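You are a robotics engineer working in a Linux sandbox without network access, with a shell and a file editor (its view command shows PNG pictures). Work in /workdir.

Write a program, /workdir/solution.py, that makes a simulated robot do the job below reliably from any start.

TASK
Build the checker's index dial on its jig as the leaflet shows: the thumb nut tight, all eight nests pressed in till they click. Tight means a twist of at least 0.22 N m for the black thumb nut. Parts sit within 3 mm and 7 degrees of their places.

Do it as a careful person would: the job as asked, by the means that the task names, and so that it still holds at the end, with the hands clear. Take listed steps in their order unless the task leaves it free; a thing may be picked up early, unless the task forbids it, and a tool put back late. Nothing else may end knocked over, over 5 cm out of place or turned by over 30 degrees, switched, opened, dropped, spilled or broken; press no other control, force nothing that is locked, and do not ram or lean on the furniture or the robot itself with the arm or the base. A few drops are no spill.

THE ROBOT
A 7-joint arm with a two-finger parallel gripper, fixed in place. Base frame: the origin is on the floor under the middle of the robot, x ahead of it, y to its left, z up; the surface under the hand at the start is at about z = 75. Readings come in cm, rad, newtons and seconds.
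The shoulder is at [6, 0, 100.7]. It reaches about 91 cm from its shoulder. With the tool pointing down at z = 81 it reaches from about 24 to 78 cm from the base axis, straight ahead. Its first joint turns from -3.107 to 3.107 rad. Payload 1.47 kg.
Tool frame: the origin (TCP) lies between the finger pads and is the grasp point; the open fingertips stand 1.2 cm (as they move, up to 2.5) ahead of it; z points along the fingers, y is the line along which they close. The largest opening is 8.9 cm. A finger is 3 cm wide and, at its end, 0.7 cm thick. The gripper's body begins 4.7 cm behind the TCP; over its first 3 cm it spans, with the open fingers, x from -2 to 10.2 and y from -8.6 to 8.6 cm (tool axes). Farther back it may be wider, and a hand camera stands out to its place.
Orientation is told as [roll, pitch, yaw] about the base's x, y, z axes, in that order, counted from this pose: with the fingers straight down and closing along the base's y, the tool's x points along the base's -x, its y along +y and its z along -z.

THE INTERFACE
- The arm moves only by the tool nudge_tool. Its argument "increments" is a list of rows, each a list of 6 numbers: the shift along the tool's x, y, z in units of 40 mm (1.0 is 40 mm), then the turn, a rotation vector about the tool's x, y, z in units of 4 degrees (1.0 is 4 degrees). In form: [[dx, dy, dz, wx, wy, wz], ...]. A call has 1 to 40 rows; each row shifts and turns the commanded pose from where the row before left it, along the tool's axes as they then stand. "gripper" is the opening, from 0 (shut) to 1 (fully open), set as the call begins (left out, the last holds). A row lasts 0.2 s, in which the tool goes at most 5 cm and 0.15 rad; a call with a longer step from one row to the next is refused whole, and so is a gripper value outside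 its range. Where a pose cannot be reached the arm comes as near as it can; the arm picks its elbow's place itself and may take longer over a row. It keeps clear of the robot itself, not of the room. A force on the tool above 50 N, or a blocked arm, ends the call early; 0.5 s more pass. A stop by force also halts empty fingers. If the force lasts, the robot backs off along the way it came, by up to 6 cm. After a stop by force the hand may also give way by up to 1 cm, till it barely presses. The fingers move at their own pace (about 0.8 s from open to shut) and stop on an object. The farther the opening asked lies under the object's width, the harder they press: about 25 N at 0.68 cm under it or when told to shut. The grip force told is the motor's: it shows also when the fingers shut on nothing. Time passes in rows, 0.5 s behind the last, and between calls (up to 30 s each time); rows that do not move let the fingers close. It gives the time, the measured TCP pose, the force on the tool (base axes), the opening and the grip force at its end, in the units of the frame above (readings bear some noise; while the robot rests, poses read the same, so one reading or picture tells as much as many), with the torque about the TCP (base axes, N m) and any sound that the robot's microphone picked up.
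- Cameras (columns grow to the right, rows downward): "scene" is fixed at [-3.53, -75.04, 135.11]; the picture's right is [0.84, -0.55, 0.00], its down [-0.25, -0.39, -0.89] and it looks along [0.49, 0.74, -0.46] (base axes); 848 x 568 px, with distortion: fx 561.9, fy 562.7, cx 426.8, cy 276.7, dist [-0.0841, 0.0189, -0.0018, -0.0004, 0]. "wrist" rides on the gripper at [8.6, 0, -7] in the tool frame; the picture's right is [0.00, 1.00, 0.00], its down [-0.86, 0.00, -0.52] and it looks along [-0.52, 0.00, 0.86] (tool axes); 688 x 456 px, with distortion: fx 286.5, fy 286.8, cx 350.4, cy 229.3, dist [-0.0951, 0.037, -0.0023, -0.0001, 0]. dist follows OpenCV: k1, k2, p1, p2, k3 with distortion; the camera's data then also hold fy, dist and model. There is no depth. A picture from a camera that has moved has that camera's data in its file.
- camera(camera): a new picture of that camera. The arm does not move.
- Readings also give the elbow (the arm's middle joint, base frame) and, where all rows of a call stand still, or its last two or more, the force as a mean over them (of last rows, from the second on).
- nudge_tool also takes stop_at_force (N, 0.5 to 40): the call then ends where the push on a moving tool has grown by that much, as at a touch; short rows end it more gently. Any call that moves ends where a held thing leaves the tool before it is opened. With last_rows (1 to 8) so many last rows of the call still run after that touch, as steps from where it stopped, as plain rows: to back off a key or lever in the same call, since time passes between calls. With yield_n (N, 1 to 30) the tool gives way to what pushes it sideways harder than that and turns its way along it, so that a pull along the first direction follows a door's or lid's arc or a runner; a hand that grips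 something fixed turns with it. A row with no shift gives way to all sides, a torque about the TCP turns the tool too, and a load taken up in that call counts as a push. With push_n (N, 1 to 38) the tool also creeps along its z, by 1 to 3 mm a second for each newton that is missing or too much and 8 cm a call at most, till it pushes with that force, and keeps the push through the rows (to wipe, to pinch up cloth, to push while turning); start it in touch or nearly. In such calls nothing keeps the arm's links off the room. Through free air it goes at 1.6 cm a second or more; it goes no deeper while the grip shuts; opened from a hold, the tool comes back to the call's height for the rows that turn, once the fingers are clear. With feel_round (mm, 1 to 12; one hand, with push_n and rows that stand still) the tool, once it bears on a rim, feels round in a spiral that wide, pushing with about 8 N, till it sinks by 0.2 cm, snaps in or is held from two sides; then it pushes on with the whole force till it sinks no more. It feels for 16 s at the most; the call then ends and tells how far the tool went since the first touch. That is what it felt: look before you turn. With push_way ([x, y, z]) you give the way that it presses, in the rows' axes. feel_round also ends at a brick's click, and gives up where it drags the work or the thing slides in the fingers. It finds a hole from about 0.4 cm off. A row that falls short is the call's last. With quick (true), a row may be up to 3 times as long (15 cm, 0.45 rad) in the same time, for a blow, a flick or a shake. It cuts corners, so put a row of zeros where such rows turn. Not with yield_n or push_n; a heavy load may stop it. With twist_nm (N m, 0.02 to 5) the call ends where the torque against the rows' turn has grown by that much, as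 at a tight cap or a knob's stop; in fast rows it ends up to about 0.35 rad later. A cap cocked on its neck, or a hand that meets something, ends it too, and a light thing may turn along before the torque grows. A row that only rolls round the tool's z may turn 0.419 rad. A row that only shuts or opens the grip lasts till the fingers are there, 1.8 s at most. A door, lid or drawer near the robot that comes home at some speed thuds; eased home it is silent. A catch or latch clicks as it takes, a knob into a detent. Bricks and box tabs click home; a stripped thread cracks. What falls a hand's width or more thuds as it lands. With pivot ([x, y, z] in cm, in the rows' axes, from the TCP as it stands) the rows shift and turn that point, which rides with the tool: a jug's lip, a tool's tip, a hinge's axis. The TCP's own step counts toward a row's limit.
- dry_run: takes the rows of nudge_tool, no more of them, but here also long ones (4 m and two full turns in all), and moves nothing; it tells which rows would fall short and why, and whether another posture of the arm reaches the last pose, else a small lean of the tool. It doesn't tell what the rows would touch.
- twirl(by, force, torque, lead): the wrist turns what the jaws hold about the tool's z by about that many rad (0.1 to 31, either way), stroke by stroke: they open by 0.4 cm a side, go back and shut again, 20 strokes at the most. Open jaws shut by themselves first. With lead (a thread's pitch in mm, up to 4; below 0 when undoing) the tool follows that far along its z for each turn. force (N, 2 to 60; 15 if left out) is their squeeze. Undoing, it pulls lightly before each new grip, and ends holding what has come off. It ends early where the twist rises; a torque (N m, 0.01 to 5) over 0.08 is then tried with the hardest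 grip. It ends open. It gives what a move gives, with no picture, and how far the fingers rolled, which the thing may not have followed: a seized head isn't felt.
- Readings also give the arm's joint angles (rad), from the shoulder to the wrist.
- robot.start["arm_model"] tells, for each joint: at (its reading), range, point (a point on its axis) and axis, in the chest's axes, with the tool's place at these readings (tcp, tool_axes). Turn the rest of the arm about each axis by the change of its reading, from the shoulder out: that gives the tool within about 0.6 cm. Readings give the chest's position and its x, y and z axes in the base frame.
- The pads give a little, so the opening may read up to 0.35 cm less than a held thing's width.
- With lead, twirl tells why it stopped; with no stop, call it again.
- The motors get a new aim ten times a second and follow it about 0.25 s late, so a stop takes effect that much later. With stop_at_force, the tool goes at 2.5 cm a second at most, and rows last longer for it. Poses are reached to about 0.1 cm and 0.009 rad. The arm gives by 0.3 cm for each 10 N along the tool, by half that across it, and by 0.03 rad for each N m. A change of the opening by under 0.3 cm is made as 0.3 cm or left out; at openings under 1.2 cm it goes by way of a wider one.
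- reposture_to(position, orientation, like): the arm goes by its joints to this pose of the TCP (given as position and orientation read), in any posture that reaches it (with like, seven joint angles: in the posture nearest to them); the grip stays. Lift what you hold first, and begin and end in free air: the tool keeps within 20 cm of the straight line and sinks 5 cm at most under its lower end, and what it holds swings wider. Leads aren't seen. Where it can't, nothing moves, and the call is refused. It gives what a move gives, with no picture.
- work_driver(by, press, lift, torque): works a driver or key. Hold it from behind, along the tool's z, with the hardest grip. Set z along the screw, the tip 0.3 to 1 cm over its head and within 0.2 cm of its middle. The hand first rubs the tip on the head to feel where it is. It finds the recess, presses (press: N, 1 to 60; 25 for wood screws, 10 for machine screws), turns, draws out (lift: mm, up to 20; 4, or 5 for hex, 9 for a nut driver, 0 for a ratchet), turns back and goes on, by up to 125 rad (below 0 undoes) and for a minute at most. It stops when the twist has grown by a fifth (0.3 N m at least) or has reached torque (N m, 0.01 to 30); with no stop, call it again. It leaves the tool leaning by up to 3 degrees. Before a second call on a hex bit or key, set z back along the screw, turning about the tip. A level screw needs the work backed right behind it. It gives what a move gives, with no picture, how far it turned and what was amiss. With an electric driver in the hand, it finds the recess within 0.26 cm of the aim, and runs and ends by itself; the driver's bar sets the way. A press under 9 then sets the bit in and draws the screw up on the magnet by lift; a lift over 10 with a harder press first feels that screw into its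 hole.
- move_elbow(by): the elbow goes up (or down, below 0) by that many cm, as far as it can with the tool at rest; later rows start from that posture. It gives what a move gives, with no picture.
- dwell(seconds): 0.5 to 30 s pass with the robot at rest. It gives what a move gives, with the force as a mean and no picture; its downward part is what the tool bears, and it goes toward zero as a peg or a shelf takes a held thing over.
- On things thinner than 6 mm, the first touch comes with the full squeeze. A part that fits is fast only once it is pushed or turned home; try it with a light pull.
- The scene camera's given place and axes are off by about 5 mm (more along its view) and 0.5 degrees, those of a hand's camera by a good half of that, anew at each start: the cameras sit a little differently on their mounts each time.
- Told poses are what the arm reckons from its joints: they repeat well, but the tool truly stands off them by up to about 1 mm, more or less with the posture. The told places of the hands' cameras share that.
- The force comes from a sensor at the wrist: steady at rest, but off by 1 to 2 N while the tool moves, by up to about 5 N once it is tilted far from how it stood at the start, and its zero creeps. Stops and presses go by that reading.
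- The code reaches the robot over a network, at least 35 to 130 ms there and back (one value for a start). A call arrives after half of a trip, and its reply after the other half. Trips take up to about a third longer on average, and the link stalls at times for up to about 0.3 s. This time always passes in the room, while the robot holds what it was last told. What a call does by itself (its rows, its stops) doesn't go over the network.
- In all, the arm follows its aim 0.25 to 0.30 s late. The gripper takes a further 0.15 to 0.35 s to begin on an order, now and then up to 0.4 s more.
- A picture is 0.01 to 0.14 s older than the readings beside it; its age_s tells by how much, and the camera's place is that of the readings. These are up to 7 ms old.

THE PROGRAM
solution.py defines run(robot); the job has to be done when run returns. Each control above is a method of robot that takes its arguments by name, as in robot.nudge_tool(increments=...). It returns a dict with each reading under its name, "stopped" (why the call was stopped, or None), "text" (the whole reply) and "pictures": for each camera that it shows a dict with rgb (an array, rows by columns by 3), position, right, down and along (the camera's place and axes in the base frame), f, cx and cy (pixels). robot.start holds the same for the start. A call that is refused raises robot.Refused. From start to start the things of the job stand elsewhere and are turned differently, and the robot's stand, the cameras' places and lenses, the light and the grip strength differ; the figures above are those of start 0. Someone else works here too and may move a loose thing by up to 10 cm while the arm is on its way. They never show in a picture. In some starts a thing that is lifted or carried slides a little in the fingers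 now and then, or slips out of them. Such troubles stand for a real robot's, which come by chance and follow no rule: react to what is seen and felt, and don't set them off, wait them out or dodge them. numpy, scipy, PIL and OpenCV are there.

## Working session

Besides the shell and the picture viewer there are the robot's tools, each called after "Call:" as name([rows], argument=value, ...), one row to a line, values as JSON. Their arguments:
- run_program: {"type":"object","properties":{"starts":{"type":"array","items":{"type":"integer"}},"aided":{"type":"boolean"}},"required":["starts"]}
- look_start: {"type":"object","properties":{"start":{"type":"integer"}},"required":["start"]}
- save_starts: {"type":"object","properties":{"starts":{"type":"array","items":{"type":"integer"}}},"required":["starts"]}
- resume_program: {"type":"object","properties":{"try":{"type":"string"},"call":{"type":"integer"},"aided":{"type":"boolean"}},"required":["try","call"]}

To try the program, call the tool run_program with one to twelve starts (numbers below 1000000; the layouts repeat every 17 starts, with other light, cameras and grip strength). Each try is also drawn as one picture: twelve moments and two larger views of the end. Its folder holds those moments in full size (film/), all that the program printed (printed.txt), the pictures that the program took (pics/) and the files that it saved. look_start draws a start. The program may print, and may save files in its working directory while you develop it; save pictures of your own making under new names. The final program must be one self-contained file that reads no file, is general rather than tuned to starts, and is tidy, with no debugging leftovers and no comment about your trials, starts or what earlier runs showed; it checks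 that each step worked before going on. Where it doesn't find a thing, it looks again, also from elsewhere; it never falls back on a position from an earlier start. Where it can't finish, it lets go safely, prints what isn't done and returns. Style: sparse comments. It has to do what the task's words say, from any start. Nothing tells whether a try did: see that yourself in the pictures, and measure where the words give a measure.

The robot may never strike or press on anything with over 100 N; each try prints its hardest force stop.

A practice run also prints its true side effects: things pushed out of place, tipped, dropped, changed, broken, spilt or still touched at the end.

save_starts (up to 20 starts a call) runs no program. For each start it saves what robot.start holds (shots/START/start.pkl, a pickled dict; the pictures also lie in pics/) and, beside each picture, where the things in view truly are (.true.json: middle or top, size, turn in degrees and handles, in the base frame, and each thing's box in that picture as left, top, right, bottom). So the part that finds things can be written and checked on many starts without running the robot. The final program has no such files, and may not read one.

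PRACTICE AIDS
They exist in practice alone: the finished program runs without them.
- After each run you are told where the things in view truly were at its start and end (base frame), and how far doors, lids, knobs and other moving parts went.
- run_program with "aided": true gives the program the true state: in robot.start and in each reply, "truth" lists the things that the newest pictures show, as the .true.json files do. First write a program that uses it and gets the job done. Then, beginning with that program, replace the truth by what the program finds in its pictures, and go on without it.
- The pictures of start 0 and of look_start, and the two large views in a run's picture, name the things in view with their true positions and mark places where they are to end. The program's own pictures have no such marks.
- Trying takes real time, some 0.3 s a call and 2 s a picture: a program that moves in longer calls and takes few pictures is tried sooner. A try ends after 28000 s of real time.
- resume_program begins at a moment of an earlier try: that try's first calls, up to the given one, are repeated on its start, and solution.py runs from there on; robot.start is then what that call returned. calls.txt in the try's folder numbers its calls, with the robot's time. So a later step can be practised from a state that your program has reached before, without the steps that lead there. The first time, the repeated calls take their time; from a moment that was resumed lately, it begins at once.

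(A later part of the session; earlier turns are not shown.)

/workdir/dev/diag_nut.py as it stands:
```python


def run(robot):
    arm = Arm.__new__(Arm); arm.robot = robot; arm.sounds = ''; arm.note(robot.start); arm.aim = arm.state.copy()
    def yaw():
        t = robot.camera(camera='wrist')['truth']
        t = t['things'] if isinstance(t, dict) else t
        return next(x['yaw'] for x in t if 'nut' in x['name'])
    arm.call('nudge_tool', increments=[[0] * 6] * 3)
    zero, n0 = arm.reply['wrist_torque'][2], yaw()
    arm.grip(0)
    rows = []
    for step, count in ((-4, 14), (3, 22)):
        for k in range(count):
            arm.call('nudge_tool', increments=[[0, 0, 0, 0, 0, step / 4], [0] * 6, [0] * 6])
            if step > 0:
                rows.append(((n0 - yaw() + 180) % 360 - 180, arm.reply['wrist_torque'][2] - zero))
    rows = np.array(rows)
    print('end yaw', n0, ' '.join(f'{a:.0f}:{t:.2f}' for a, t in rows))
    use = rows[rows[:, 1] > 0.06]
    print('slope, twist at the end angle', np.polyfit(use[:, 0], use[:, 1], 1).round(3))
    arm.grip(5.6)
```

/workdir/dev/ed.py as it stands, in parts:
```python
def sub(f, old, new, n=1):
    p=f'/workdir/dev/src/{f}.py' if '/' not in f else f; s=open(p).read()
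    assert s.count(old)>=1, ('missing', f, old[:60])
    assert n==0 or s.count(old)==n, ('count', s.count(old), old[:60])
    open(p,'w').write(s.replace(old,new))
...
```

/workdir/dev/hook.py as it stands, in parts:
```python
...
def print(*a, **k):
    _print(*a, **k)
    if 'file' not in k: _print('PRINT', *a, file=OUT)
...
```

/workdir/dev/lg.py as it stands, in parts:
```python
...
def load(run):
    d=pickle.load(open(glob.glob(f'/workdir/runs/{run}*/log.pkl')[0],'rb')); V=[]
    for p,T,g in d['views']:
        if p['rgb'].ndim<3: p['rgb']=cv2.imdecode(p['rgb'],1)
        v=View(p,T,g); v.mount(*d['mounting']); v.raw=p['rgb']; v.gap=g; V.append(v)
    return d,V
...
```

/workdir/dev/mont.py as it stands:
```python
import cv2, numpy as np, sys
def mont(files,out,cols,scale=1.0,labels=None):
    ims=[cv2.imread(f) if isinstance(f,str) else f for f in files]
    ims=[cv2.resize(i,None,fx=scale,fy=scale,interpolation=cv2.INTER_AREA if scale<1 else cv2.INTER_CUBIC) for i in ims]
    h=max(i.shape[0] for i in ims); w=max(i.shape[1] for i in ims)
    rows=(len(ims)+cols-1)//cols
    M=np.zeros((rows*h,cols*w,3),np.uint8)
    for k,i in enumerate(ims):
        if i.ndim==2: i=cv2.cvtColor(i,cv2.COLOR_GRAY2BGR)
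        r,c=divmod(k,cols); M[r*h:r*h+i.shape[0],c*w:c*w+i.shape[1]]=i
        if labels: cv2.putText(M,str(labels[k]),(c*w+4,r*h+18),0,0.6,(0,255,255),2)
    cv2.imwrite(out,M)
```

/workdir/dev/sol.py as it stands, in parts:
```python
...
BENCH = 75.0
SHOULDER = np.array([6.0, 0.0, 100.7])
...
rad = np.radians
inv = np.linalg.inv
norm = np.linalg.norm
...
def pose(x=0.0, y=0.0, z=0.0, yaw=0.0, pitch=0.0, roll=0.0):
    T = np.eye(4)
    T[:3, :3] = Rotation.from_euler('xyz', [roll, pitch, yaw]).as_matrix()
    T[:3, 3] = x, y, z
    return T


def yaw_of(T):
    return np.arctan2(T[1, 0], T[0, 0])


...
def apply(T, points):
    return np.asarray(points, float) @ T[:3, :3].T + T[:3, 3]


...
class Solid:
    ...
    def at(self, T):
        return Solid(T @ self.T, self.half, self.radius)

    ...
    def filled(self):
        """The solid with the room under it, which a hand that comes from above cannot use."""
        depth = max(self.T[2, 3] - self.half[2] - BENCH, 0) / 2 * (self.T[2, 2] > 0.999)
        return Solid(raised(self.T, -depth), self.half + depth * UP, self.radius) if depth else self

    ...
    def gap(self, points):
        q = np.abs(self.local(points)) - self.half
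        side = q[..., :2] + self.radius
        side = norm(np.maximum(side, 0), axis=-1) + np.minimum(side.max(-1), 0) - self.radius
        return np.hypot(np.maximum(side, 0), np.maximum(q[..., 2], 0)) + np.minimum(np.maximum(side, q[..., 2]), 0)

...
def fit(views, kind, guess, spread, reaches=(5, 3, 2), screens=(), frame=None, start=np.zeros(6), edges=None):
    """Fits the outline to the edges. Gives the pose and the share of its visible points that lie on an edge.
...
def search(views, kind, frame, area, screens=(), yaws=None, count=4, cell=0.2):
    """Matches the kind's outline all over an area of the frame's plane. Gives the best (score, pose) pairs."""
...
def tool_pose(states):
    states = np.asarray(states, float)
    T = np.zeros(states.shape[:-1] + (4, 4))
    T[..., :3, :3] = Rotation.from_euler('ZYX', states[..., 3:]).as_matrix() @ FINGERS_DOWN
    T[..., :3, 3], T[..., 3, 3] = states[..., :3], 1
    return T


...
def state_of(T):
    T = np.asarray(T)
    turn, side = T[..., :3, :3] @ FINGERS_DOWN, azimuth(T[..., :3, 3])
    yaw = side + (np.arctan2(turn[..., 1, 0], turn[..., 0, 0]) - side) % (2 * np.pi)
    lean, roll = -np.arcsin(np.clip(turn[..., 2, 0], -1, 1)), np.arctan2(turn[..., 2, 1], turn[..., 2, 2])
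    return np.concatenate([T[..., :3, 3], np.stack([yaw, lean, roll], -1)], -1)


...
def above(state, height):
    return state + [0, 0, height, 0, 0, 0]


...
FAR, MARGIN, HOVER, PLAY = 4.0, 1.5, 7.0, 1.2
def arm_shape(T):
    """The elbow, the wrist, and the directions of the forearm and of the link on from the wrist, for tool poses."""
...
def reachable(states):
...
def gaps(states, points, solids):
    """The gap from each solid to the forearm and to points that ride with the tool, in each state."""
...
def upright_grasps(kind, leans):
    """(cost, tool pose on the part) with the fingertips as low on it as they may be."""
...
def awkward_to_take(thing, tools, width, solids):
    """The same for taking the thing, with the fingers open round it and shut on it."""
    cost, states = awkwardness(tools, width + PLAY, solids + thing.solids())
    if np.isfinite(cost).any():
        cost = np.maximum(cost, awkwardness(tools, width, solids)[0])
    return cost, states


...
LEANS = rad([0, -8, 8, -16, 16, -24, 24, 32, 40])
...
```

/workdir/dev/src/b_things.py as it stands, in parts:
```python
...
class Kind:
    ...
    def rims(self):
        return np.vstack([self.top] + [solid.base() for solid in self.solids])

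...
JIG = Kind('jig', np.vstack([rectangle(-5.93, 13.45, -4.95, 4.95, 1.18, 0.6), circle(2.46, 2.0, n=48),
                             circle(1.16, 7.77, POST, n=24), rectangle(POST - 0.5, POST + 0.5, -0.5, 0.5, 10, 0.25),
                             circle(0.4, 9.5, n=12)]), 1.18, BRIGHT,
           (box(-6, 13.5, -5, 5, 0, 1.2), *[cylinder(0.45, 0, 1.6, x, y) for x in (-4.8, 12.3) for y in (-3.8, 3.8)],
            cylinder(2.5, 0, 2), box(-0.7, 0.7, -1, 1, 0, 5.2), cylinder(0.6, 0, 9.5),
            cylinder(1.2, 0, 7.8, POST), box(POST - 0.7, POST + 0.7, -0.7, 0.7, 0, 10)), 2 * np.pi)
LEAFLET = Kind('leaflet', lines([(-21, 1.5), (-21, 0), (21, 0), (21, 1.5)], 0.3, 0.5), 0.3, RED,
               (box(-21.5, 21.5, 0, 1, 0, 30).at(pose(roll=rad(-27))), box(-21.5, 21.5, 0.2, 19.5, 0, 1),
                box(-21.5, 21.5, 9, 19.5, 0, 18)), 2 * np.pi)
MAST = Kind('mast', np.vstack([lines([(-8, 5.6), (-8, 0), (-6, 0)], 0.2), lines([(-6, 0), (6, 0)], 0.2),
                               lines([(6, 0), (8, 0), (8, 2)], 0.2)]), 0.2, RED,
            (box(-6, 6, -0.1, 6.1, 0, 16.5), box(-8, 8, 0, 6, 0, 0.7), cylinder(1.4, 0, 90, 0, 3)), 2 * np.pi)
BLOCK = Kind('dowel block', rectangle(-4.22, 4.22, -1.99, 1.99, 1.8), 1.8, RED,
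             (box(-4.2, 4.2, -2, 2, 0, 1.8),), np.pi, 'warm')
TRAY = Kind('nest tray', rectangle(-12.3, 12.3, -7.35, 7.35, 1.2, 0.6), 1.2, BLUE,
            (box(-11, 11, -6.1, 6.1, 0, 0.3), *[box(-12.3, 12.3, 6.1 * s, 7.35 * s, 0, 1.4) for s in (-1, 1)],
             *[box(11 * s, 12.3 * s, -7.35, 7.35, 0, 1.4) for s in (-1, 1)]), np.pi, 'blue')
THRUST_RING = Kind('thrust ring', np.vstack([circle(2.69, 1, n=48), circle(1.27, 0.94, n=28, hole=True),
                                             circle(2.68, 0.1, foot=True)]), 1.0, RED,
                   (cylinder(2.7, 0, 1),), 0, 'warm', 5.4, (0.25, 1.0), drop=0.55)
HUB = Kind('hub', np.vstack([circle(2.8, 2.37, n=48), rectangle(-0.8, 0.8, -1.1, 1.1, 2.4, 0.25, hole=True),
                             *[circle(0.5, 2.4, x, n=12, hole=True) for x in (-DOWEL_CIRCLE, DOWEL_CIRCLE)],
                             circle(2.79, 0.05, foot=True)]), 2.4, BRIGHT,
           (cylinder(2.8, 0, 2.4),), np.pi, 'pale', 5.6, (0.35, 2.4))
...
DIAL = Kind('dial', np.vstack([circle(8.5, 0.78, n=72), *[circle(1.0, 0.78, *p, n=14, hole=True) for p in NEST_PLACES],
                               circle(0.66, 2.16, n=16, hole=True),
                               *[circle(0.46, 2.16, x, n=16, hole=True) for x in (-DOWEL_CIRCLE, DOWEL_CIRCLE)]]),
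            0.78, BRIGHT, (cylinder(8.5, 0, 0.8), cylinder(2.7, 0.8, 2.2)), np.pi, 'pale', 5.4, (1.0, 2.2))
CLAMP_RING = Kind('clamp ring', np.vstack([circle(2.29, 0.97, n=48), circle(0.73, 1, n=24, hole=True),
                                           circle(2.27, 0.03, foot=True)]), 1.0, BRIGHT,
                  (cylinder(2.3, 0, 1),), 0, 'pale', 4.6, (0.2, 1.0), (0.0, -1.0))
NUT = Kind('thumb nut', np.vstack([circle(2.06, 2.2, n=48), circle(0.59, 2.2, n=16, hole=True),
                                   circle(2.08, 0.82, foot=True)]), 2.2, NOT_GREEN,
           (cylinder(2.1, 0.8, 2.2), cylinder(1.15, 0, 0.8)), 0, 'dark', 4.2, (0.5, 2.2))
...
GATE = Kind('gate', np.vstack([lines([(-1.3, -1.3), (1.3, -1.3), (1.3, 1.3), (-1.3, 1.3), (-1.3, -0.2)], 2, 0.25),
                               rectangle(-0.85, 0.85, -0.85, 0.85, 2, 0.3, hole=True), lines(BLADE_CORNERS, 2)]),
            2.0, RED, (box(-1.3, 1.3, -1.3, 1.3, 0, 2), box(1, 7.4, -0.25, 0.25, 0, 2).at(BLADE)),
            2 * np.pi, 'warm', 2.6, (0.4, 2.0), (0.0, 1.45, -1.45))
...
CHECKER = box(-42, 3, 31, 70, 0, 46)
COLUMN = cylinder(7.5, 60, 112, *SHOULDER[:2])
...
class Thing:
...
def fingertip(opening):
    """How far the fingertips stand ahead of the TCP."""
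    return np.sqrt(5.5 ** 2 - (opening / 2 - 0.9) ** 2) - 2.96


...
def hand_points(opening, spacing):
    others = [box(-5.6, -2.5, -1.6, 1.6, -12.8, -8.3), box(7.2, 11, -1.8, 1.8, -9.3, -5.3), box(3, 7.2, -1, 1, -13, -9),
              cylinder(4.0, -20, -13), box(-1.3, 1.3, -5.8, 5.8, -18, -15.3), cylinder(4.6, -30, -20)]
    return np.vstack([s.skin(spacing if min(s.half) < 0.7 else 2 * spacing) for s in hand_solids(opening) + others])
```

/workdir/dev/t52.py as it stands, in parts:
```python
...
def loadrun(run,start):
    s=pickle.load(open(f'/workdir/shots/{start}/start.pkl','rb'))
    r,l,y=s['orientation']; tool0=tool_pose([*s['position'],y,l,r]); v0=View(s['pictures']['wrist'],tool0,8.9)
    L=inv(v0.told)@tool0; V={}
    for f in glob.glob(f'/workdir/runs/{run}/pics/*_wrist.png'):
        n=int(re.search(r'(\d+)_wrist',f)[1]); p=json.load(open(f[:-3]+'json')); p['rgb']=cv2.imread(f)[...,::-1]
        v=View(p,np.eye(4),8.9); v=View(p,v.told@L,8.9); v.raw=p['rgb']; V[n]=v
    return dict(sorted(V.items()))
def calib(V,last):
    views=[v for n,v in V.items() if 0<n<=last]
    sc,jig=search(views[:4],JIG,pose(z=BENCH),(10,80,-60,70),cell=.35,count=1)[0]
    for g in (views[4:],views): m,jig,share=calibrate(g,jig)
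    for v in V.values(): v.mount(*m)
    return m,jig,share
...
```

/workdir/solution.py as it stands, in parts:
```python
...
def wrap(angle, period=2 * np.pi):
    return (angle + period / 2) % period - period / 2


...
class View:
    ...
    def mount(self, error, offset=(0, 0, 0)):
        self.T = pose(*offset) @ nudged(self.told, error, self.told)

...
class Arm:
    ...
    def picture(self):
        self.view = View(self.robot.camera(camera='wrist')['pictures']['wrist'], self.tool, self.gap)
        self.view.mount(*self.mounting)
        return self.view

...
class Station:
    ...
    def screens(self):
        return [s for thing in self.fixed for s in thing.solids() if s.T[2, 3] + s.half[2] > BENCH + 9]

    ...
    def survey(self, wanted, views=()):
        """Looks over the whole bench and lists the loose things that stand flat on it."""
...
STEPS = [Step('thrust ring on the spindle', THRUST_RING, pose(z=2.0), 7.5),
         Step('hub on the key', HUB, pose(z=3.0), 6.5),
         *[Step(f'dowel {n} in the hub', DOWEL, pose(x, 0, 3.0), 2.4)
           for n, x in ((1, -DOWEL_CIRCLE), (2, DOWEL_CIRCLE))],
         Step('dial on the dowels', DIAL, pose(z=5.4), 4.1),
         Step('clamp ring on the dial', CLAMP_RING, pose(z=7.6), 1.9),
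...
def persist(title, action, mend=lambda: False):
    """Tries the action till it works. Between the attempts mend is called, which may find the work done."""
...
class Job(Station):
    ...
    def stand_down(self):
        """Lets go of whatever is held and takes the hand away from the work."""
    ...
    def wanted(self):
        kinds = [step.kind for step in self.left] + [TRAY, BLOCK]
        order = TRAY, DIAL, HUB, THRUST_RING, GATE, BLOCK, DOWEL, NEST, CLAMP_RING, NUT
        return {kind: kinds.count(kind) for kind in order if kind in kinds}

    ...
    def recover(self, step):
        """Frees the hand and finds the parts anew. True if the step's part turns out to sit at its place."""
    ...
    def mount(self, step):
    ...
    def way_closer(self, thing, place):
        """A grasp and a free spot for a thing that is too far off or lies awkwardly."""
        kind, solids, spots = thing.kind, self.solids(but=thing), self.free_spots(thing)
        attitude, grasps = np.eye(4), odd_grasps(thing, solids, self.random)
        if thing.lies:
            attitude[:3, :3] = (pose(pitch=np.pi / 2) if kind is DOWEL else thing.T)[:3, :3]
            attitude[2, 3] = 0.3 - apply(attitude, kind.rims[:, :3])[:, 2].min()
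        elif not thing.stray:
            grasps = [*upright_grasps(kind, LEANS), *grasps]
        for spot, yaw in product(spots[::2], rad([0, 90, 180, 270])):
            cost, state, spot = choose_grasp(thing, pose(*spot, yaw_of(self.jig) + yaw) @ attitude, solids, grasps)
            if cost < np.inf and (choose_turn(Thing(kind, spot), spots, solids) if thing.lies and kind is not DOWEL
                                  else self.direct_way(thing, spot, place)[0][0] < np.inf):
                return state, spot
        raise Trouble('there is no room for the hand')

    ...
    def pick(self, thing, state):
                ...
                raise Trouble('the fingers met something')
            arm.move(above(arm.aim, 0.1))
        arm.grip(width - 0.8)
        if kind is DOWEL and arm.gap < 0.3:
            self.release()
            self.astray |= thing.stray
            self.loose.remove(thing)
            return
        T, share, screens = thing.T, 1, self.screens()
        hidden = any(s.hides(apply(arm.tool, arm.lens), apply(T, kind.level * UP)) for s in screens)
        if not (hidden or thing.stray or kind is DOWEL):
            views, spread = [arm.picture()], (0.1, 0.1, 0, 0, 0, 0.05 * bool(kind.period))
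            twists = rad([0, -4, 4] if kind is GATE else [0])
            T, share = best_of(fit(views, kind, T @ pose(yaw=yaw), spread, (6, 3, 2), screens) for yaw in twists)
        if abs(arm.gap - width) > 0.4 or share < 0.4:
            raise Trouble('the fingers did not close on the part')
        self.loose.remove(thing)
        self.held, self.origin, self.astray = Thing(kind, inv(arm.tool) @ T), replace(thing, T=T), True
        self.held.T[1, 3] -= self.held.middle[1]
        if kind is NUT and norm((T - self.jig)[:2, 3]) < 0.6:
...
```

```bash
cd /workdir/dev && cat build.sh; cat > t61.py <<'E'
from t52 import *
V=loadrun('066_start141421',141421); ns=list(V)[1:10]; m,jig,share=calib(V,ns[-1]); print(jig[:3,3],np.degrees(yaw_of(jig)),share)
views=[V[n] for n in ns]
_, leaflet = search(views, LEAFLET, jig, (-45, 20, 0, 26), yaws=rad(np.arange(-8, 8.1)), count=1)[0]
_, mast = search(views, MAST, jig, (12, 45, 5, 28), yaws=[0], count=1)[0]
g=[V[n] for n in (757,768,802,819)]
sc,T=search(g,GATE,jig,(20,51,0,30),count=1)[0]; T,sh=fit(g,GATE,T,(.5,.5,0,0,0,.1),(3,2),[])
sc,B=search(g,BLOCK,jig,(10,51,-10,30),count=1)[0]; sc,Tr=search(g,TRAY,jig,(10,51,-22,30),count=1)[0]
print('gate',T[:3,3],np.degrees(yaw_of(T)),sh,'jig frame',(inv(jig)@T)[:3,3],'mast',(inv(jig)@mast)[:3,3],'r',norm((T[:3,3]-SHOULDER)[:2]))
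pickle.dump(dict(jig=jig,leaflet=leaflet,mast=mast,gate=T,block=B,tray=Tr),open('g61.pkl','wb'))
E
python t61.py; cat > t62.py <<'E'
from lg import *
d=pickle.load(open('g61.pkl','rb')); jig=d['jig']
fixed=[Thing(JIG,jig),Thing(LEAFLET,d['leaflet']),Thing(MAST,d['mast']),Thing(DIAL,jig@pose(z=5.4)),Thing(BLOCK,d['block']),Thing(TRAY,d['tray'])]
solids=[COLUMN,CHECKER.at(jig)]+[s for t in fixed for s in t.solids()]
thing=Thing(GATE,d['gate'])
for lean in (24,32,40,45,50,55,60):
  for offset in (0,-0.8,-1.45,1.45):
    L=rad(lean); h=GATE.band[0]+1.5*abs(np.sin(L))+offset*np.sin(L)
    for sgn in (1,):
      G=tool_pose([0,0,h,0,L,0])@pose(-offset,0,-fingertip(2.6))
      for yaw in (0,90,180,270):
        tool=thing.T@pose(yaw=rad(yaw))@G; st=state_of(tool[None])
        def stretch(s): return norm(arm_shape(tool_pose(s))[1]-SHOULDER,axis=-1)[0]
        if stretch(st)>66: continue
        pts=hand_points(3.8,.8); gap=gaps(st,pts,[s.filled() for s in solids+thing.solids()])[0]
        hs=(apply(tool,pts)[:,2]-BENCH-np.where(pts[:,2]<-3,1,.03)).min()
        print(lean,offset,yaw,'h %.2f stretch %.1f hover %.1f'%(h,stretch(st),stretch(above(st,HOVER))),reachable(st),reachable(above(st,HOVER)),'gap %.2f'%gap.min(),gap.argmin(),'floor %.2f'%hs)
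E
python t62.py
```

```text
#!/bin/bash
cd /workdir; cat dev/src/*.py > dev/sol.py; cp dev/sol.py solution.py
[ "$1" = dev ] && cat dev/hook.py >> solution.py
python -m py_compile solution.py
[39.409 45.121 75.   ] -44.927581457656814 0.9081632653061225
gate [81.15  29.524 75.   ] -156.6969268582764 0.7342657342657343 jig frame [40.568 18.435  0.   ] mast [28.  13.2  0. ] r 80.74149228262272
24 0 0 h 1.01 stretch 62.8 hover 62.9 [ True] [False] gap -0.93 15 floor 0.44
24 -0.8 0 h 0.68 stretch 63.5 hover 63.6 [False] [False] gap -0.87 15 floor 0.44
24 -1.45 0 h 0.42 stretch 64.1 hover 64.2 [False] [False] gap -0.84 15 floor 0.44
24 1.45 0 h 1.60 stretch 61.5 hover 61.5 [ True] [ True] gap -1.36 15 floor 0.44
32 0 0 h 1.19 stretch 60.1 hover 59.9 [False] [ True] gap -1.26 15 floor 0.44
32 -0.8 0 h 0.77 stretch 60.8 hover 60.6 [ True] [ True] gap -1.06 15 floor 0.44
32 -1.45 0 h 0.43 stretch 61.3 hover 61.1 [ True] [ True] gap -0.96 15 floor 0.44
32 1.45 0 h 1.96 stretch 58.9 hover 58.7 [False] [ True] gap -1.42 15 floor 0.44
40 0 0 h 1.36 stretch 58.0 hover 57.5 [False] [False] gap -1.33 15 floor 0.43
40 -0.8 0 h 0.85 stretch 58.6 hover 58.1 [False] [False] gap -1.37 15 floor 0.43
40 -1.45 0 h 0.43 stretch 59.1 hover 58.6 [False] [False] gap -1.19 15 floor 0.43
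40 1.45 0 h 2.30 stretch 57.1 hover 56.3 [False] [False] gap -1.33 15 floor 0.43
45 0 0 h 1.46 stretch 57.1 hover 56.8 [False] [False] gap -1.48 15 floor 0.42
45 -0.8 0 h 0.89 stretch 57.6 hover 57.1 [False] [False] gap -1.37 15 floor 0.42
45 -1.45 0 h 0.44 stretch 58.1 hover 57.4 [False] [False] gap -1.41 15 floor 0.42
45 1.45 0 h 2.49 stretch 56.1 hover 55.5 [False] [False] gap -1.47 15 floor 0.42
50 0 0 h 1.55 stretch 56.4 hover 55.3 [False] [False] gap -1.49 15 floor 0.42
50 -0.8 0 h 0.94 stretch 56.9 hover 55.8 [False] [False] gap -1.49 15 floor 0.42
50 -1.45 0 h 0.44 stretch 57.3 hover 56.2 [False] [False] gap -1.33 15 floor 0.42
50 1.45 0 h 2.66 stretch 55.5 hover 54.4 [False] [False] gap -1.46 15 floor 0.42
55 0 0 h 1.63 stretch 56.1 hover 54.6 [ True] [False] gap -1.40 15 floor 0.41
55 -0.8 0 h 0.97 stretch 56.5 hover 55.1 [False] [False] gap -1.48 15 floor 0.41
55 -1.45 0 h 0.44 stretch 56.9 hover 55.5 [False] [False] gap -1.46 15 floor 0.41
55 1.45 0 h 2.82 stretch 55.4 hover 53.8 [ True] [False] gap -1.51 15 floor 0.41
60 0 0 h 1.70 stretch 60.8 hover 55.0 [False] [ True] gap -1.50 15 floor 0.41
60 -0.8 0 h 1.01 stretch 61.1 hover 55.0 [False] [ True] gap -1.38 15 floor 0.41
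60 -1.45 0 h 0.44 stretch 61.2 hover 55.2 [False] [ True] gap -1.52 15 floor 0.41
60 1.45 0 h 2.95 stretch 60.2 hover 56.0 [False] [False] gap -1.48 15 floor 0.41
```

```bash
cd /workdir/dev && nproc && cat > t63.py <<'E'
import os; os.environ['OMP_NUM_THREADS']='1'; os.environ['OPENBLAS_NUM_THREADS']='1'
from lg import *
from multiprocessing import Pool
d=pickle.load(open('g61.pkl','rb'))
J=pickle.load(open('J.pkl','rb'))
rel={k:inv(d['jig'])@d[k] for k in ('leaflet','mast')}
NAMES={'bronze thrust ring':THRUST_RING,'dial hub':HUB,'index dial':DIAL,'steel clamp ring':CLAMP_RING,'black thumb nut':NUT,'yellow reject gate':GATE}
def truth(n):
    out={}
    for f in glob.glob(f'/workdir/shots/{n}/pics/*.true.json'):
        t=json.load(open(f)); t=t['things'] if isinstance(t,dict) else t
        for x in t: out[x['name']]=x
    return out
def takeable(thing,solids,grasps):
    kind=thing.kind; yaws=np.arange(0,2*np.pi,np.pi/2 if kind is GATE else rad(15)); turned=np.array([pose(yaw=y) for y in yaws])
    return any(np.isfinite(awkward_to_take(thing,thing.T@turned@g,kind.width,solids)[0]).any() for _,g in grasps)
def skewed(kind,skews,leans=LEANS): return [(c,pose(yaw=s)@g) for s in rad(skews) for c,g in upright_grasps(kind,leans)]
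def case(a):
    n,name=a; kind=NAMES[name]; t=truth(n); jig=J[n] if np.shape(J[n])==(4,4) else pose(J[n][0],J[n][1],75,J[n][-1]); rng=np.random.default_rng(n)
    if name not in t: return a,None
    fixed=[Thing(JIG,jig),Thing(LEAFLET,jig@rel['leaflet']),Thing(MAST,jig@rel['mast'])]
    for nm,K in (('nest tray',TRAY),('dowel holder',BLOCK)):
        if nm in t: fixed.append(Thing(K,pose(*t[nm]['centre'][:2],75,rad(t[nm]['yaw']))))
    if kind is GATE: fixed.append(Thing(DIAL,jig@pose(z=5.4)))
    solids=[COLUMN,CHECKER.at(jig)]+[s for f in fixed for s in f.solids()]
    T0=pose(*t[name]['centre'][:2],75,rad(t[name]['yaw']))
    if kind is GATE: T0=T0@pose(2.75,0.95)
    res=[]
    for _ in range(40):
        r,b=rng.uniform(4,10),rng.uniform(0,2*np.pi); th=Thing(kind,pose(r*np.cos(b),r*np.sin(b))@T0)
        pts=apply(th.T,kind.rims[:,:3]); u=apply(inv(jig),pts)
        if min(s.gap(pts).min() for s in solids)<1.5 or u[:,1].min()<-19 or u[:,0].max()>48 or u[:,0].min()<-44: continue
        old=takeable(th,solids,skewed(kind,[0]))
        new=old or kind is GATE and takeable(th,solids,skewed(kind,[-12,12,-24,24]))
        res.append((old,new,norm((th.T[:3,3]-SHOULDER)[:2])))
    return a,res
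if __name__=='__main__':
    jig=d['jig']; fixed=[Thing(JIG,jig),Thing(LEAFLET,d['leaflet']),Thing(MAST,d['mast']),Thing(DIAL,jig@pose(z=5.4)),Thing(BLOCK,d['block']),Thing(TRAY,d['tray'])]
    solids=[COLUMN,CHECKER.at(jig)]+[s for t in fixed for s in t.solids()]
    for s in (-24,-18,-12,-6,6,12,18,24): print(s,takeable(Thing(GATE,d['gate']),solids,skewed(GATE,[s])),end=' ')
    print(type(J),np.shape(J[0]))
    with Pool() as p: R=p.map(case,[(n,k) for n in range(17) for k in NAMES],1)
    for name in NAMES:
        rows=[(a[0],r) for a,r in R if a[1]==name and r]
        al=np.array([x for _,r in rows for x in r],float)
        print(name,len(rows),'old fail %.3f new fail %.3f'%(1-al[:,0].mean(),1-al[:,1].mean()),[(n,sum(not x[0] for x in r),sum(not x[1] for x in r),len(r),[round(x[2]) for x in r if not x[1]][:5]) for n,r in rows if not all(x[0] for x in r)])
E
time timeout 400 python t63.py
```

```text
2
-24 False -18 False -12 False -6 False 6 False 12 False 18 True 24 True <class 'dict'> (3,)
bronze thrust ring 17 old fail 0.000 new fail 0.000 []
dial hub 17 old fail 0.000 new fail 0.000 []
index dial 17 old fail 0.000 new fail 0.000 []
steel clamp ring 17 old fail 0.008 new fail 0.008 [(11, 1, 1, 22, [80]), (15, 2, 2, 10, [89, 88])]
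black thumb nut 17 old fail 0.000 new fail 0.000 []
yellow reject gate 16 old fail 0.103 new fail 0.053 [(0, 7, 1, 11, [63]), (4, 1, 0, 24, []), (5, 2, 2, 23, [57, 57]), (8, 2, 0, 8, []), (11, 7, 5, 14, [77, 82, 79, 80, 82]), (12, 4, 4, 11, [82, 80, 84, 83]), (15, 1, 1, 12, [79]), (16, 3, 1, 28, [76])]
real	0m19.935s
user	0m34.195s
sys	0m2.856s
```

```bash
cd /workdir && grep twirl runs/066_start271828/calls.txt | awk '{printf "%s ", $1}'; cat dev/final_v3.py dev/diag_nut.py > solution.py
```

```text
298 300 302 304 
```

Call:
resume_program(try="066_start141421", call=445, aided=true)

```text
start 141421: the program ran to its end; ended at 952 s after 62 calls; force stops 0; side effects: none; picture: runs/068_start141421/film.png
truly, at the start (base frame, cm): bronze thrust ring middle [33.9, 52.7, 75.5], turned -25.0 degrees; dial hub middle [32.3, 63.8, 76.2], turned -133.0 degrees; index dial middle [17.4, 56.8, 76.1], turned -49.0 degrees; steel clamp ring middle [19.4, 81.2, 75.5], turned 84.0 degrees; steel dowel middle [59.9, 29.8, 77.4], turned -45.0 degrees; steel dowel middle [63.0, 26.7, 77.4], turned -45.0 degrees; yellow reject gate middle [76.9, 25.2, 76.0], turned -157.0 degrees; red nest middle [49.5, 19.7, 76.3], turned -50.0 degrees; red nest middle [52.9, 15.7, 76.3], turned -50.0 degrees; red nest middle [56.2, 11.7, 76.3], turned -50.0 degrees; red nest middle [59.5, 7.7, 76.3], turned -50.0 degrees; red nest middle [53.7, 23.2, 76.3], turned -50.0 degrees; red nest middle [57.0, 19.2, 76.3], turned -50.0 degrees; red nest middle [60.3, 15.2, 76.3], turned -50.0 degrees; red nest middle [63.7, 11.2, 76.3], turned -50.0 degrees; black thumb nut middle [10.2, 71.8, 76.1], turned -111.0 degrees
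truly, at the end (base frame, cm): bronze thrust ring middle [39.5, 45.1, 77.5], turned -27.0 degrees; dial hub middle [39.5, 45.1, 79.2], turned 135.0 degrees; index dial middle [39.5, 45.2, 81.5], turned -46.0 degrees; steel clamp ring middle [39.4, 45.1, 83.1], turned 54.0 degrees; steel dowel middle [40.8, 43.8, 79.9], turned -90.0 degrees; yellow reject gate middle [76.9, 25.2, 76.0], turned -157.0 degrees; red nest middle [49.5, 19.7, 76.3], turned -50.0 degrees; red nest middle [52.9, 15.7, 76.3], turned -50.0 degrees; red nest middle [56.2, 11.7, 76.3], turned -50.0 degrees; red nest middle [59.5, 7.7, 76.3], turned -50.0 degrees; red nest middle [53.7, 23.2, 76.3], turned -50.0 degrees; red nest middle [57.0, 19.2, 76.3], turned -50.0 degrees; red nest middle [60.3, 15.2, 76.3], turned -50.0 degrees; red nest middle [63.7, 11.2, 76.3], turned -50.0 degrees; black thumb nut middle [39.5, 45.1, 84.7], turned 32.0 degrees; leaflet middle [46.0, 70.8, 88.3], turned -46.0 degrees
end yaw 36.0 -53:0.01 -50:0.02 -47:0.01 -44:0.02 -40:0.05 -37:0.07 -35:0.08 -32:0.12 -29:0.11 -26:0.11 -23:0.11 -20:0.11 -17:0.34 -15:0.18 -12:0.34 -10:0.41 -7:0.34 -4:0.25 -2:0.37 0:0.55 3:0.61 4:0.54
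slope, twist at the end angle [0.012 0.459]
```

Call:
resume_program(try="066_start271828", call=304, aided=true)

```text
start 271828: the program ran to its end; ended at 690 s after 62 calls; force stops 0; side effects: none; picture: runs/069_start271828/film.png
truly, at the start (base frame, cm): bronze thrust ring middle [33.9, 52.7, 75.5], turned -25.0 degrees; dial hub middle [32.3, 63.8, 76.2], turned -133.0 degrees; index dial middle [17.4, 56.8, 76.1], turned -49.0 degrees; steel clamp ring middle [19.4, 81.2, 75.5], turned 84.0 degrees; steel dowel middle [59.9, 29.8, 77.4], turned -45.0 degrees; steel dowel middle [63.0, 26.7, 77.4], turned -45.0 degrees; yellow reject gate middle [76.9, 25.2, 76.0], turned -157.0 degrees; red nest middle [49.5, 19.7, 76.3], turned -50.0 degrees; red nest middle [52.9, 15.7, 76.3], turned -50.0 degrees; red nest middle [56.2, 11.7, 76.3], turned -50.0 degrees; red nest middle [59.5, 7.7, 76.3], turned -50.0 degrees; red nest middle [53.7, 23.2, 76.3], turned -50.0 degrees; red nest middle [57.0, 19.2, 76.3], turned -50.0 degrees; red nest middle [60.3, 15.2, 76.3], turned -50.0 degrees; red nest middle [63.7, 11.2, 76.3], turned -50.0 degrees; black thumb nut middle [10.2, 71.8, 76.1], turned -111.0 degrees
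truly, at the end (base frame, cm): index dial middle [39.5, 45.2, 81.5], turned -45.0 degrees; steel clamp ring middle [39.5, 45.2, 83.1], turned 51.0 degrees; steel dowel middle [40.8, 43.8, 79.9], turned 1.0 degrees; yellow reject gate middle [76.9, 25.2, 76.0], turned -157.0 degrees; red nest middle [49.5, 19.7, 76.3], turned -50.0 degrees; red nest middle [52.9, 15.7, 76.3], turned -50.0 degrees; red nest middle [56.2, 11.7, 76.3], turned -50.0 degrees; red nest middle [59.5, 7.7, 76.3], turned -50.0 degrees; red nest middle [53.7, 23.2, 76.3], turned -50.0 degrees; red nest middle [57.0, 19.2, 76.3], turned -50.0 degrees; red nest middle [60.3, 15.2, 76.3], turned -50.0 degrees; red nest middle [63.7, 11.2, 76.3], turned -50.0 degrees; black thumb nut middle [39.5, 45.1, 84.7], turned -149.0 degrees; leaflet middle [46.0, 70.8, 88.3], turned -46.0 degrees; dowel holder middle [61.5, 28.3, 75.9], turned -45.0 degrees; nest tray middle [56.6, 15.5, 75.7], turned -50.0 degrees
end yaw -142.0 -53:0.02 -50:0.01 -47:0.02 -44:0.00 -41:0.02 -38:-0.01 -35:0.03 -32:0.05 -29:0.09 -26:0.10 -23:0.11 -20:0.15 -17:0.12 -14:0.16 -11:0.29 -9:0.23 -6:0.35 -3:0.27 -1:0.37 2:0.38 4:0.50 7:0.43
slope, twist at the end angle [0.011 0.37 ]
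```

```bash
cd /workdir/dev && sed -i 's/\[-12,12,-24,24\]/[-10,10,-20,20,-30,30]/' t63.py && timeout 300 python t63.py | tail -1; cat ed.py
```

```text
yellow reject gate 16 old fail 0.103 new fail 0.034 [(0, 7, 0, 11, []), (4, 1, 0, 24, []), (5, 2, 2, 23, [57, 57]), (8, 2, 0, 8, []), (11, 7, 3, 14, [82, 80, 82]), (12, 4, 4, 11, [82, 80, 84, 83]), (15, 1, 0, 12, []), (16, 3, 0, 28, [])]
def sub(f, old, new, n=1):
    p=f'/workdir/dev/src/{f}.py' if '/' not in f else f; s=open(p).read()
    assert s.count(old)>=1, ('missing', f, old[:60])
    assert n==0 or s.count(old)==n, ('count', s.count(old), old[:60])
    open(p,'w').write(s.replace(old,new))
def between(f, a, b, new):
    p=f'/workdir/dev/src/{f}.py' if '/' not in f else f; s=open(p).read()
    i=s.index(a); j=s.index(b,i) if b else len(s)
    open(p,'w').write(s[:i]+new+s[j:])
```

```bash
cd /workdir/dev && cp -r src src_v3 && python - <<'E'
from ed import *
sub('g_job', """            grasps = [*upright_grasps(kind, LEANS), *grasps]
""", """            skews = rad([0, -10, 10, -20, 20, -30, 30] if kind is GATE else [0])
            grasps = [(cost + 10 * abs(skew), pose(yaw=skew) @ grasp)
                      for skew in skews for cost, grasp in upright_grasps(kind, LEANS)] + grasps
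""")
sub('g_job', """        T, share, screens = thing.T, 1, self.screens()
""", """        T, share, screens = thing.T, 1, self.screens()
        if kind is GATE and not thing.stray:    # the jaws turn it square to them
            T = T @ pose(yaw=wrap(yaw_of(grasp), np.pi / 2))
""")
E
./build.sh && cp ../solution.py final_v4.py && python - <<'E'
from t52 import *
V=loadrun('066_start141421',141421); ns=list(V)[1:10]; m,jig,share=calib(V,ns[-1])
d=pickle.load(open('g61.pkl','rb')); d['mounting']=m; d['model']=pickle.load(open('/workdir/shots/141421/start.pkl','rb'))['arm_model']; pickle.dump(d,open('g61.pkl','wb'))
E
cat > diag_gate.py <<'E'


def run(robot):
    import pickle
    d = pickle.load(open('/workdir/dev/g61.pkl', 'rb'))
    start = robot.nudge_tool(increments=[[0] * 6])
    start['pictures'] = robot.camera(camera='wrist')['pictures']; start['arm_model'] = d['model']
    robot.start = start
    job = Job(robot)
    job.arm.mounting, job.jig = d['mounting'], d['jig']
    job.fixed = [Thing(JIG, job.jig), Thing(LEAFLET, d['leaflet']), Thing(MAST, d['mast'])]
    job.fixed += [Thing(s.kind, job.jig @ s.place) for s in STEPS[:-1]]
    job.left = STEPS[-1:]
    pick = job.pick
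    def loud(thing, state):
        print('pick', thing.T[:3, 3].round(1), np.degrees(yaw_of(thing.T)).round(), state[:3].round(1), np.degrees(state[3:]).round())
        pick(thing, state)
    job.pick = loud
    try:
        job.survey(job.wanted())
        step = job.left[0]
        persist(step.title, lambda: job.mount(step), lambda: job.recover(step))
        print('done')
    finally:
        job.stand_down()
E
cat final_v4.py diag_gate.py > ../solution.py
```

```text
(no output)
```

Call:
resume_program(try="066_start141421", call=709, aided=true)

```text
start 141421: the program crashed; ended at 1926 s after 385 calls; force stops 0; side effects: none; picture: runs/070_start141421/film.png
truly, at the start (base frame, cm): bronze thrust ring middle [33.9, 52.7, 75.5], turned -25.0 degrees; dial hub middle [32.3, 63.8, 76.2], turned -133.0 degrees; index dial middle [17.4, 56.8, 76.1], turned -49.0 degrees; steel clamp ring middle [19.4, 81.2, 75.5], turned 84.0 degrees; steel dowel middle [59.9, 29.8, 77.4], turned -45.0 degrees; steel dowel middle [63.0, 26.7, 77.4], turned -45.0 degrees; yellow reject gate middle [76.9, 25.2, 76.0], turned -157.0 degrees; red nest middle [49.5, 19.7, 76.3], turned -50.0 degrees; red nest middle [52.9, 15.7, 76.3], turned -50.0 degrees; red nest middle [56.2, 11.7, 76.3], turned -50.0 degrees; red nest middle [59.5, 7.7, 76.3], turned -50.0 degrees; red nest middle [53.7, 23.2, 76.3], turned -50.0 degrees; red nest middle [57.0, 19.2, 76.3], turned -50.0 degrees; red nest middle [60.3, 15.2, 76.3], turned -50.0 degrees; red nest middle [63.7, 11.2, 76.3], turned -50.0 degrees; black thumb nut middle [10.2, 71.8, 76.1], turned -111.0 degrees
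truly, at the end (base frame, cm): bronze thrust ring middle [39.5, 45.1, 77.5], turned -27.0 degrees; dial hub middle [39.5, 45.1, 79.2], turned 136.0 degrees; index dial middle [39.5, 45.2, 81.5], turned -45.0 degrees; steel clamp ring middle [39.4, 45.2, 83.1], turned 55.0 degrees; red nest middle [45.4, 47.6, 81.4], turned -7.0 degrees; red nest middle [37.0, 51.1, 81.4], turned -13.0 degrees; red nest middle [33.6, 42.7, 81.4], turned -34.0 degrees; red nest middle [41.9, 39.3, 81.4], turned -52.0 degrees; red nest middle [41.9, 51.1, 81.4], turned -50.0 degrees; red nest middle [33.6, 47.6, 81.4], turned -78.0 degrees; red nest middle [37.0, 39.3, 81.4], turned -81.0 degrees; black thumb nut middle [39.5, 45.1, 84.7], turned 37.0 degrees; nest tray middle [56.6, 15.5, 75.7], turned -50.0 degrees; dowel holder middle [61.5, 28.3, 75.9], turned -45.0 degrees
pick [81.1 29.5 75. ] -157.0 [79.3 27.9 78.3] [223.  24.   0.]
gate on the post: the fingers met something
pick [81.2 29.6 75. ] -157.0 [79.4 27.9 78.3] [223.  24.   0.]
gate on the post: the fingers met something
pick [81.2 29.5 75. ] -157.0 [79.4 27.9 78.3] [223.  24.   0.]
gate on the post: the fingers met something
pick [81.1 29.5 75. ] -157.0 [79.4 27.9 78.3] [223.  24.   0.]
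gate on the post: the fingers met something
pick [81.1 29.5 75. ] -157.0 [79.4 27.9 78.3] [223.  24.   0.]
gate on the post: the fingers met something
pick [81.1 29.5 75. ] -157.0 [79.4 27.9 78.3] [223.  24.   0.]
gate on the post: the fingers met something
pick [81.1 29.5 75. ] -157.0 [79.4 27.9 78.3] [223.  24.   0.]
gate on the post: the fingers met something
pick [81.1 29.5 75. ] -157.0 [79.4 27.9 78.3] [223.  24.   0.]
gate on the post: the fingers met something
Traceback (most recent call last):
  File "solution.py", line 1723, in run
    persist(step.title, lambda: job.mount(step), lambda: job.recover(step))
    ~~~~~~~^^^^^^^^^^^^^^^^^^^^^^^^^^^^^^^^^^^^^^^^^^^^^^^^^^^^^^^^^^^^^^^^
  File "solution.py", line 1293, in persist
    raise GiveUp(f'{title} failed again and again')
<run_path>.GiveUp: gate on the post failed again and again
```

```bash
cd /workdir && python - <<'E'
import glob,re,cv2,numpy as np
d='runs/070_start141421'
L=[l.split() for l in open(d+'/calls.txt')]
print(L[0],len(L))
print(' '.join(f'{l[0]}@{l[1]}{l[3][0]}' for l in L if 709<int(l[0])<800 or len(L)<700 and int(l[0])<90))
p=sorted(int(re.search(r'(\d+)_wrist',f)[1]) for f in glob.glob(d+'/pics/*_wrist.png'))
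print(p[:24])
ids=p[5:13]
k=1800/4/688; ims=[]
for i in ids:
    im=cv2.resize(cv2.imread(f'{d}/pics/{i:03d}_wrist.png'),None,fx=k,fy=k,interpolation=cv2.INTER_AREA); cv2.putText(im,str(i),(5,25),0,.9,(0,255,255),2); ims.append(im)
cv2.imwrite('dev/o.png',np.vstack([np.hstack(ims[k:k+4]) for k in range(0,8,4)]))
E
cat > dev/diag_gate2.py <<'E'


def run(robot):
    import pickle
    d = pickle.load(open('/workdir/dev/g61.pkl', 'rb'))
    start = robot.nudge_tool(increments=[[0] * 6])
    start['pictures'] = robot.camera(camera='wrist')['pictures']; start['arm_model'] = d['model']
    robot.start = start
    job = Job(robot); arm = job.arm
    job.arm.mounting, job.jig = d['mounting'], d['jig']
    job.fixed = [Thing(JIG, job.jig), Thing(LEAFLET, d['leaflet']), Thing(MAST, d['mast'])]
    job.fixed += [Thing(s.kind, job.jig @ s.place) for s in STEPS[:-1]]
    job.left = STEPS[-1:]
    job.loose = [Thing(TRAY, d['tray']), Thing(BLOCK, d['block']), Thing(GATE, d['gate'])]
    move, pick = arm.move, job.pick
    def loud_move(goal, *a, **k):
        ok = move(goal, *a, **k)
        if not ok:
            print('short', (arm.state - goal).round(2), arm.reply['stopped'], arm.reply['ft_force'], arm.reply['wrist_torque'], arm.reply['joint angles'])
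            arm.picture()
        return ok
    def loud(thing, state):
        print('pick', thing.T[:3, 3].round(1), np.degrees(yaw_of(thing.T)).round(), state[:3].round(1), np.degrees(state[3:]).round())
        pick(thing, state)
    arm.move, job.pick = loud_move, loud
    try:
        job.mount(job.left[0]); print('done')
    except Trouble as t:
        print(t)
E
cat dev/final_v4.py dev/diag_gate2.py > solution.py
```

```text
['1', '1.4', 's', 'nudge_tool'] 1094
710@1322.0n 711@1322.1c 712@1323.0n 713@1324.0n 714@1324.1c 715@1326.4n 716@1327.9n 717@1329.8r 718@1330.9r 719@1332.1r 720@1333.2r 721@1334.4r 722@1335.9n 723@1337.0r 724@1337.1c 725@1338.7n 726@1339.7r 727@1341.3n 728@1341.4c 729@1343.1n 730@1344.5n 731@1346.7n 732@1346.8c 733@1349.0n 734@1350.2n 735@1350.3c 736@1365.2n 737@1366.8n 738@1367.9r 739@1370.1n 740@1371.8n 741@1373.0n 742@1373.1c 743@1374.0n 744@1375.2n 745@1376.4n 746@1378.4n 747@1380.6n 748@1382.2n 749@1383.8n 750@1385.3n 751@1386.8n 752@1388.2n 753@1389.6n 754@1391.6n 755@1391.7c 756@1394.0n 757@1395.8r 758@1396.9r 759@1398.0r 760@1399.1r 761@1400.1r 762@1401.6n 763@1402.8r 764@1404.0r 765@1405.2r 766@1406.4r 767@1407.6r 768@1409.8n 769@1411.8r 770@1412.8r 771@1412.9c 772@1414.5n 773@1415.9n 774@1417.0r 775@1417.1c 776@1418.7n 777@1420.3n 778@1421.7n 779@1423.3n 780@1424.5r 781@1424.5c 782@1426.0n 783@1427.5n 784@1429.0n 785@1430.1r 786@1431.6n 787@1431.7c 788@1434.2n 789@1435.7n 790@1437.6n 791@1437.7c 792@1453.7n 793@1455.2n 794@1457.4n 795@1459.0n 796@1460.4n 797@1460.5c 798@1461.5n 799@1462.8n
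[770, 772, 775, 785, 789, 793, 797, 804, 817, 833, 837, 844, 850, 854, 860, 873, 883, 888, 894, 903, 913, 926, 936, 941]
```

Call:
resume_program(try="066_start141421", call=709, aided=true)

```text
start 141421: the program ran to its end; ended at 1333 s after 10 calls; force stops 0; side effects: none; picture: runs/071_start141421/film.png
truly, at the start (base frame, cm): bronze thrust ring middle [33.9, 52.7, 75.5], turned -25.0 degrees; dial hub middle [32.3, 63.8, 76.2], turned -133.0 degrees; index dial middle [17.4, 56.8, 76.1], turned -49.0 degrees; steel clamp ring middle [19.4, 81.2, 75.5], turned 84.0 degrees; steel dowel middle [59.9, 29.8, 77.4], turned -45.0 degrees; steel dowel middle [63.0, 26.7, 77.4], turned -45.0 degrees; yellow reject gate middle [76.9, 25.2, 76.0], turned -157.0 degrees; red nest middle [49.5, 19.7, 76.3], turned -50.0 degrees; red nest middle [52.9, 15.7, 76.3], turned -50.0 degrees; red nest middle [56.2, 11.7, 76.3], turned -50.0 degrees; red nest middle [59.5, 7.7, 76.3], turned -50.0 degrees; red nest middle [53.7, 23.2, 76.3], turned -50.0 degrees; red nest middle [57.0, 19.2, 76.3], turned -50.0 degrees; red nest middle [60.3, 15.2, 76.3], turned -50.0 degrees; red nest middle [63.7, 11.2, 76.3], turned -50.0 degrees; black thumb nut middle [10.2, 71.8, 76.1], turned -111.0 degrees
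truly, at the end (base frame, cm): bronze thrust ring middle [39.5, 45.1, 77.5], turned -27.0 degrees; dial hub middle [39.5, 45.1, 79.2], turned 136.0 degrees; index dial middle [39.5, 45.2, 81.5], turned -45.0 degrees; steel clamp ring middle [39.4, 45.2, 83.1], turned 55.0 degrees; yellow reject gate middle [83.3, 31.6, 76.0], turned -157.0 degrees; red nest middle [45.4, 47.6, 81.4], turned -7.0 degrees; red nest middle [37.0, 51.1, 81.4], turned -13.0 degrees; red nest middle [33.6, 42.7, 81.4], turned -34.0 degrees; red nest middle [41.9, 39.3, 81.4], turned -52.0 degrees; red nest middle [41.9, 51.1, 81.4], turned -50.0 degrees; red nest middle [33.6, 47.6, 81.4], turned -78.0 degrees; red nest middle [37.0, 39.3, 81.4], turned -81.0 degrees; black thumb nut middle [39.5, 45.1, 84.7], turned 37.0 degrees; optical thread checker plug middle [73.7, 39.7, 84.0], turned 135.0 degrees; dowel holder middle [61.5, 28.3, 75.9], turned -45.0 degrees; pen middle [95.5, 41.7, 75.5], turned 165.0 degrees
pick [81.2 29.5 75. ] -157.0 [79.4 27.9 78.3] [223.  24.   0.]
short [ 0.28 -0.35  4.83 -0.    0.01 -0.02] stopped in row 2: the force on the tool changed by as much as was asked; the commanded pose now lies on the row's line, as far along as the tool got [0.7, -2.3, 0.2] [0.16, 0.02, 0.14] [0.342, 1.072, -0.051, 0.922, 0.33, 0.794, -0.621]
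the fingers met something
```

```bash
cd /workdir && python - <<'E'
import cv2,glob,numpy as np
im=cv2.imread('runs/071_start141421/film.png'); print(im.shape)
f=sorted(glob.glob('runs/071_start141421/film/*.png'))[-1]; a=cv2.imread(f); print(a.shape)
b=cv2.imread(sorted(glob.glob('runs/071_start141421/pics/*_wrist.png'))[-1])
h=568; a=cv2.resize(a,(int(a.shape[1]*h/a.shape[0]),h)); b=cv2.resize(b,(int(b.shape[1]*h/b.shape[0]),h))
cv2.imwrite('dev/o.png',np.hstack([a,b]))
E
cat > dev/t64.py <<'E'
from lg import *
d=pickle.load(open('g61.pkl','rb')); jig=d['jig']
solids=Thing(MAST,d['mast']).solids()
for dz in (7,4.5,0):
    st=np.array([[79.4,27.9,78.3+dz,rad(223),rad(24),0]])
    print(dz,gaps(st,hand_points(3.8,.8),solids).round(2),[x.round(1) for x in arm_shape(tool_pose(st))[:2]],apply(inv(jig),np.vstack(arm_shape(tool_pose(st))[:2])).round(1).tolist())
E
cd dev && python t64.py
```

```text
(1000, 1280, 3)
(400, 640, 3)
7 [[0.27 4.   4.  ]] [array([[ 32.3,   8.9, 111.5]]), array([[ 65. ,  20. , 105.2]])] [[20.5, -30.7, 36.5], [35.9, 0.3, 30.2]]
4.5 [[0.27 4.   4.  ]] [array([[ 32.6,   9. , 110.6]]), array([[ 65. ,  20.1, 102.8]])] [[20.7, -30.4, 35.6], [35.8, 0.3, 27.8]]
0 [[0.27 1.76 4.  ]] [array([[ 33.2,   9.3, 108.5]]), array([[64.9, 20.2, 98.3]])] [[20.9, -29.7, 33.5], [35.7, 0.4, 23.3]]
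```

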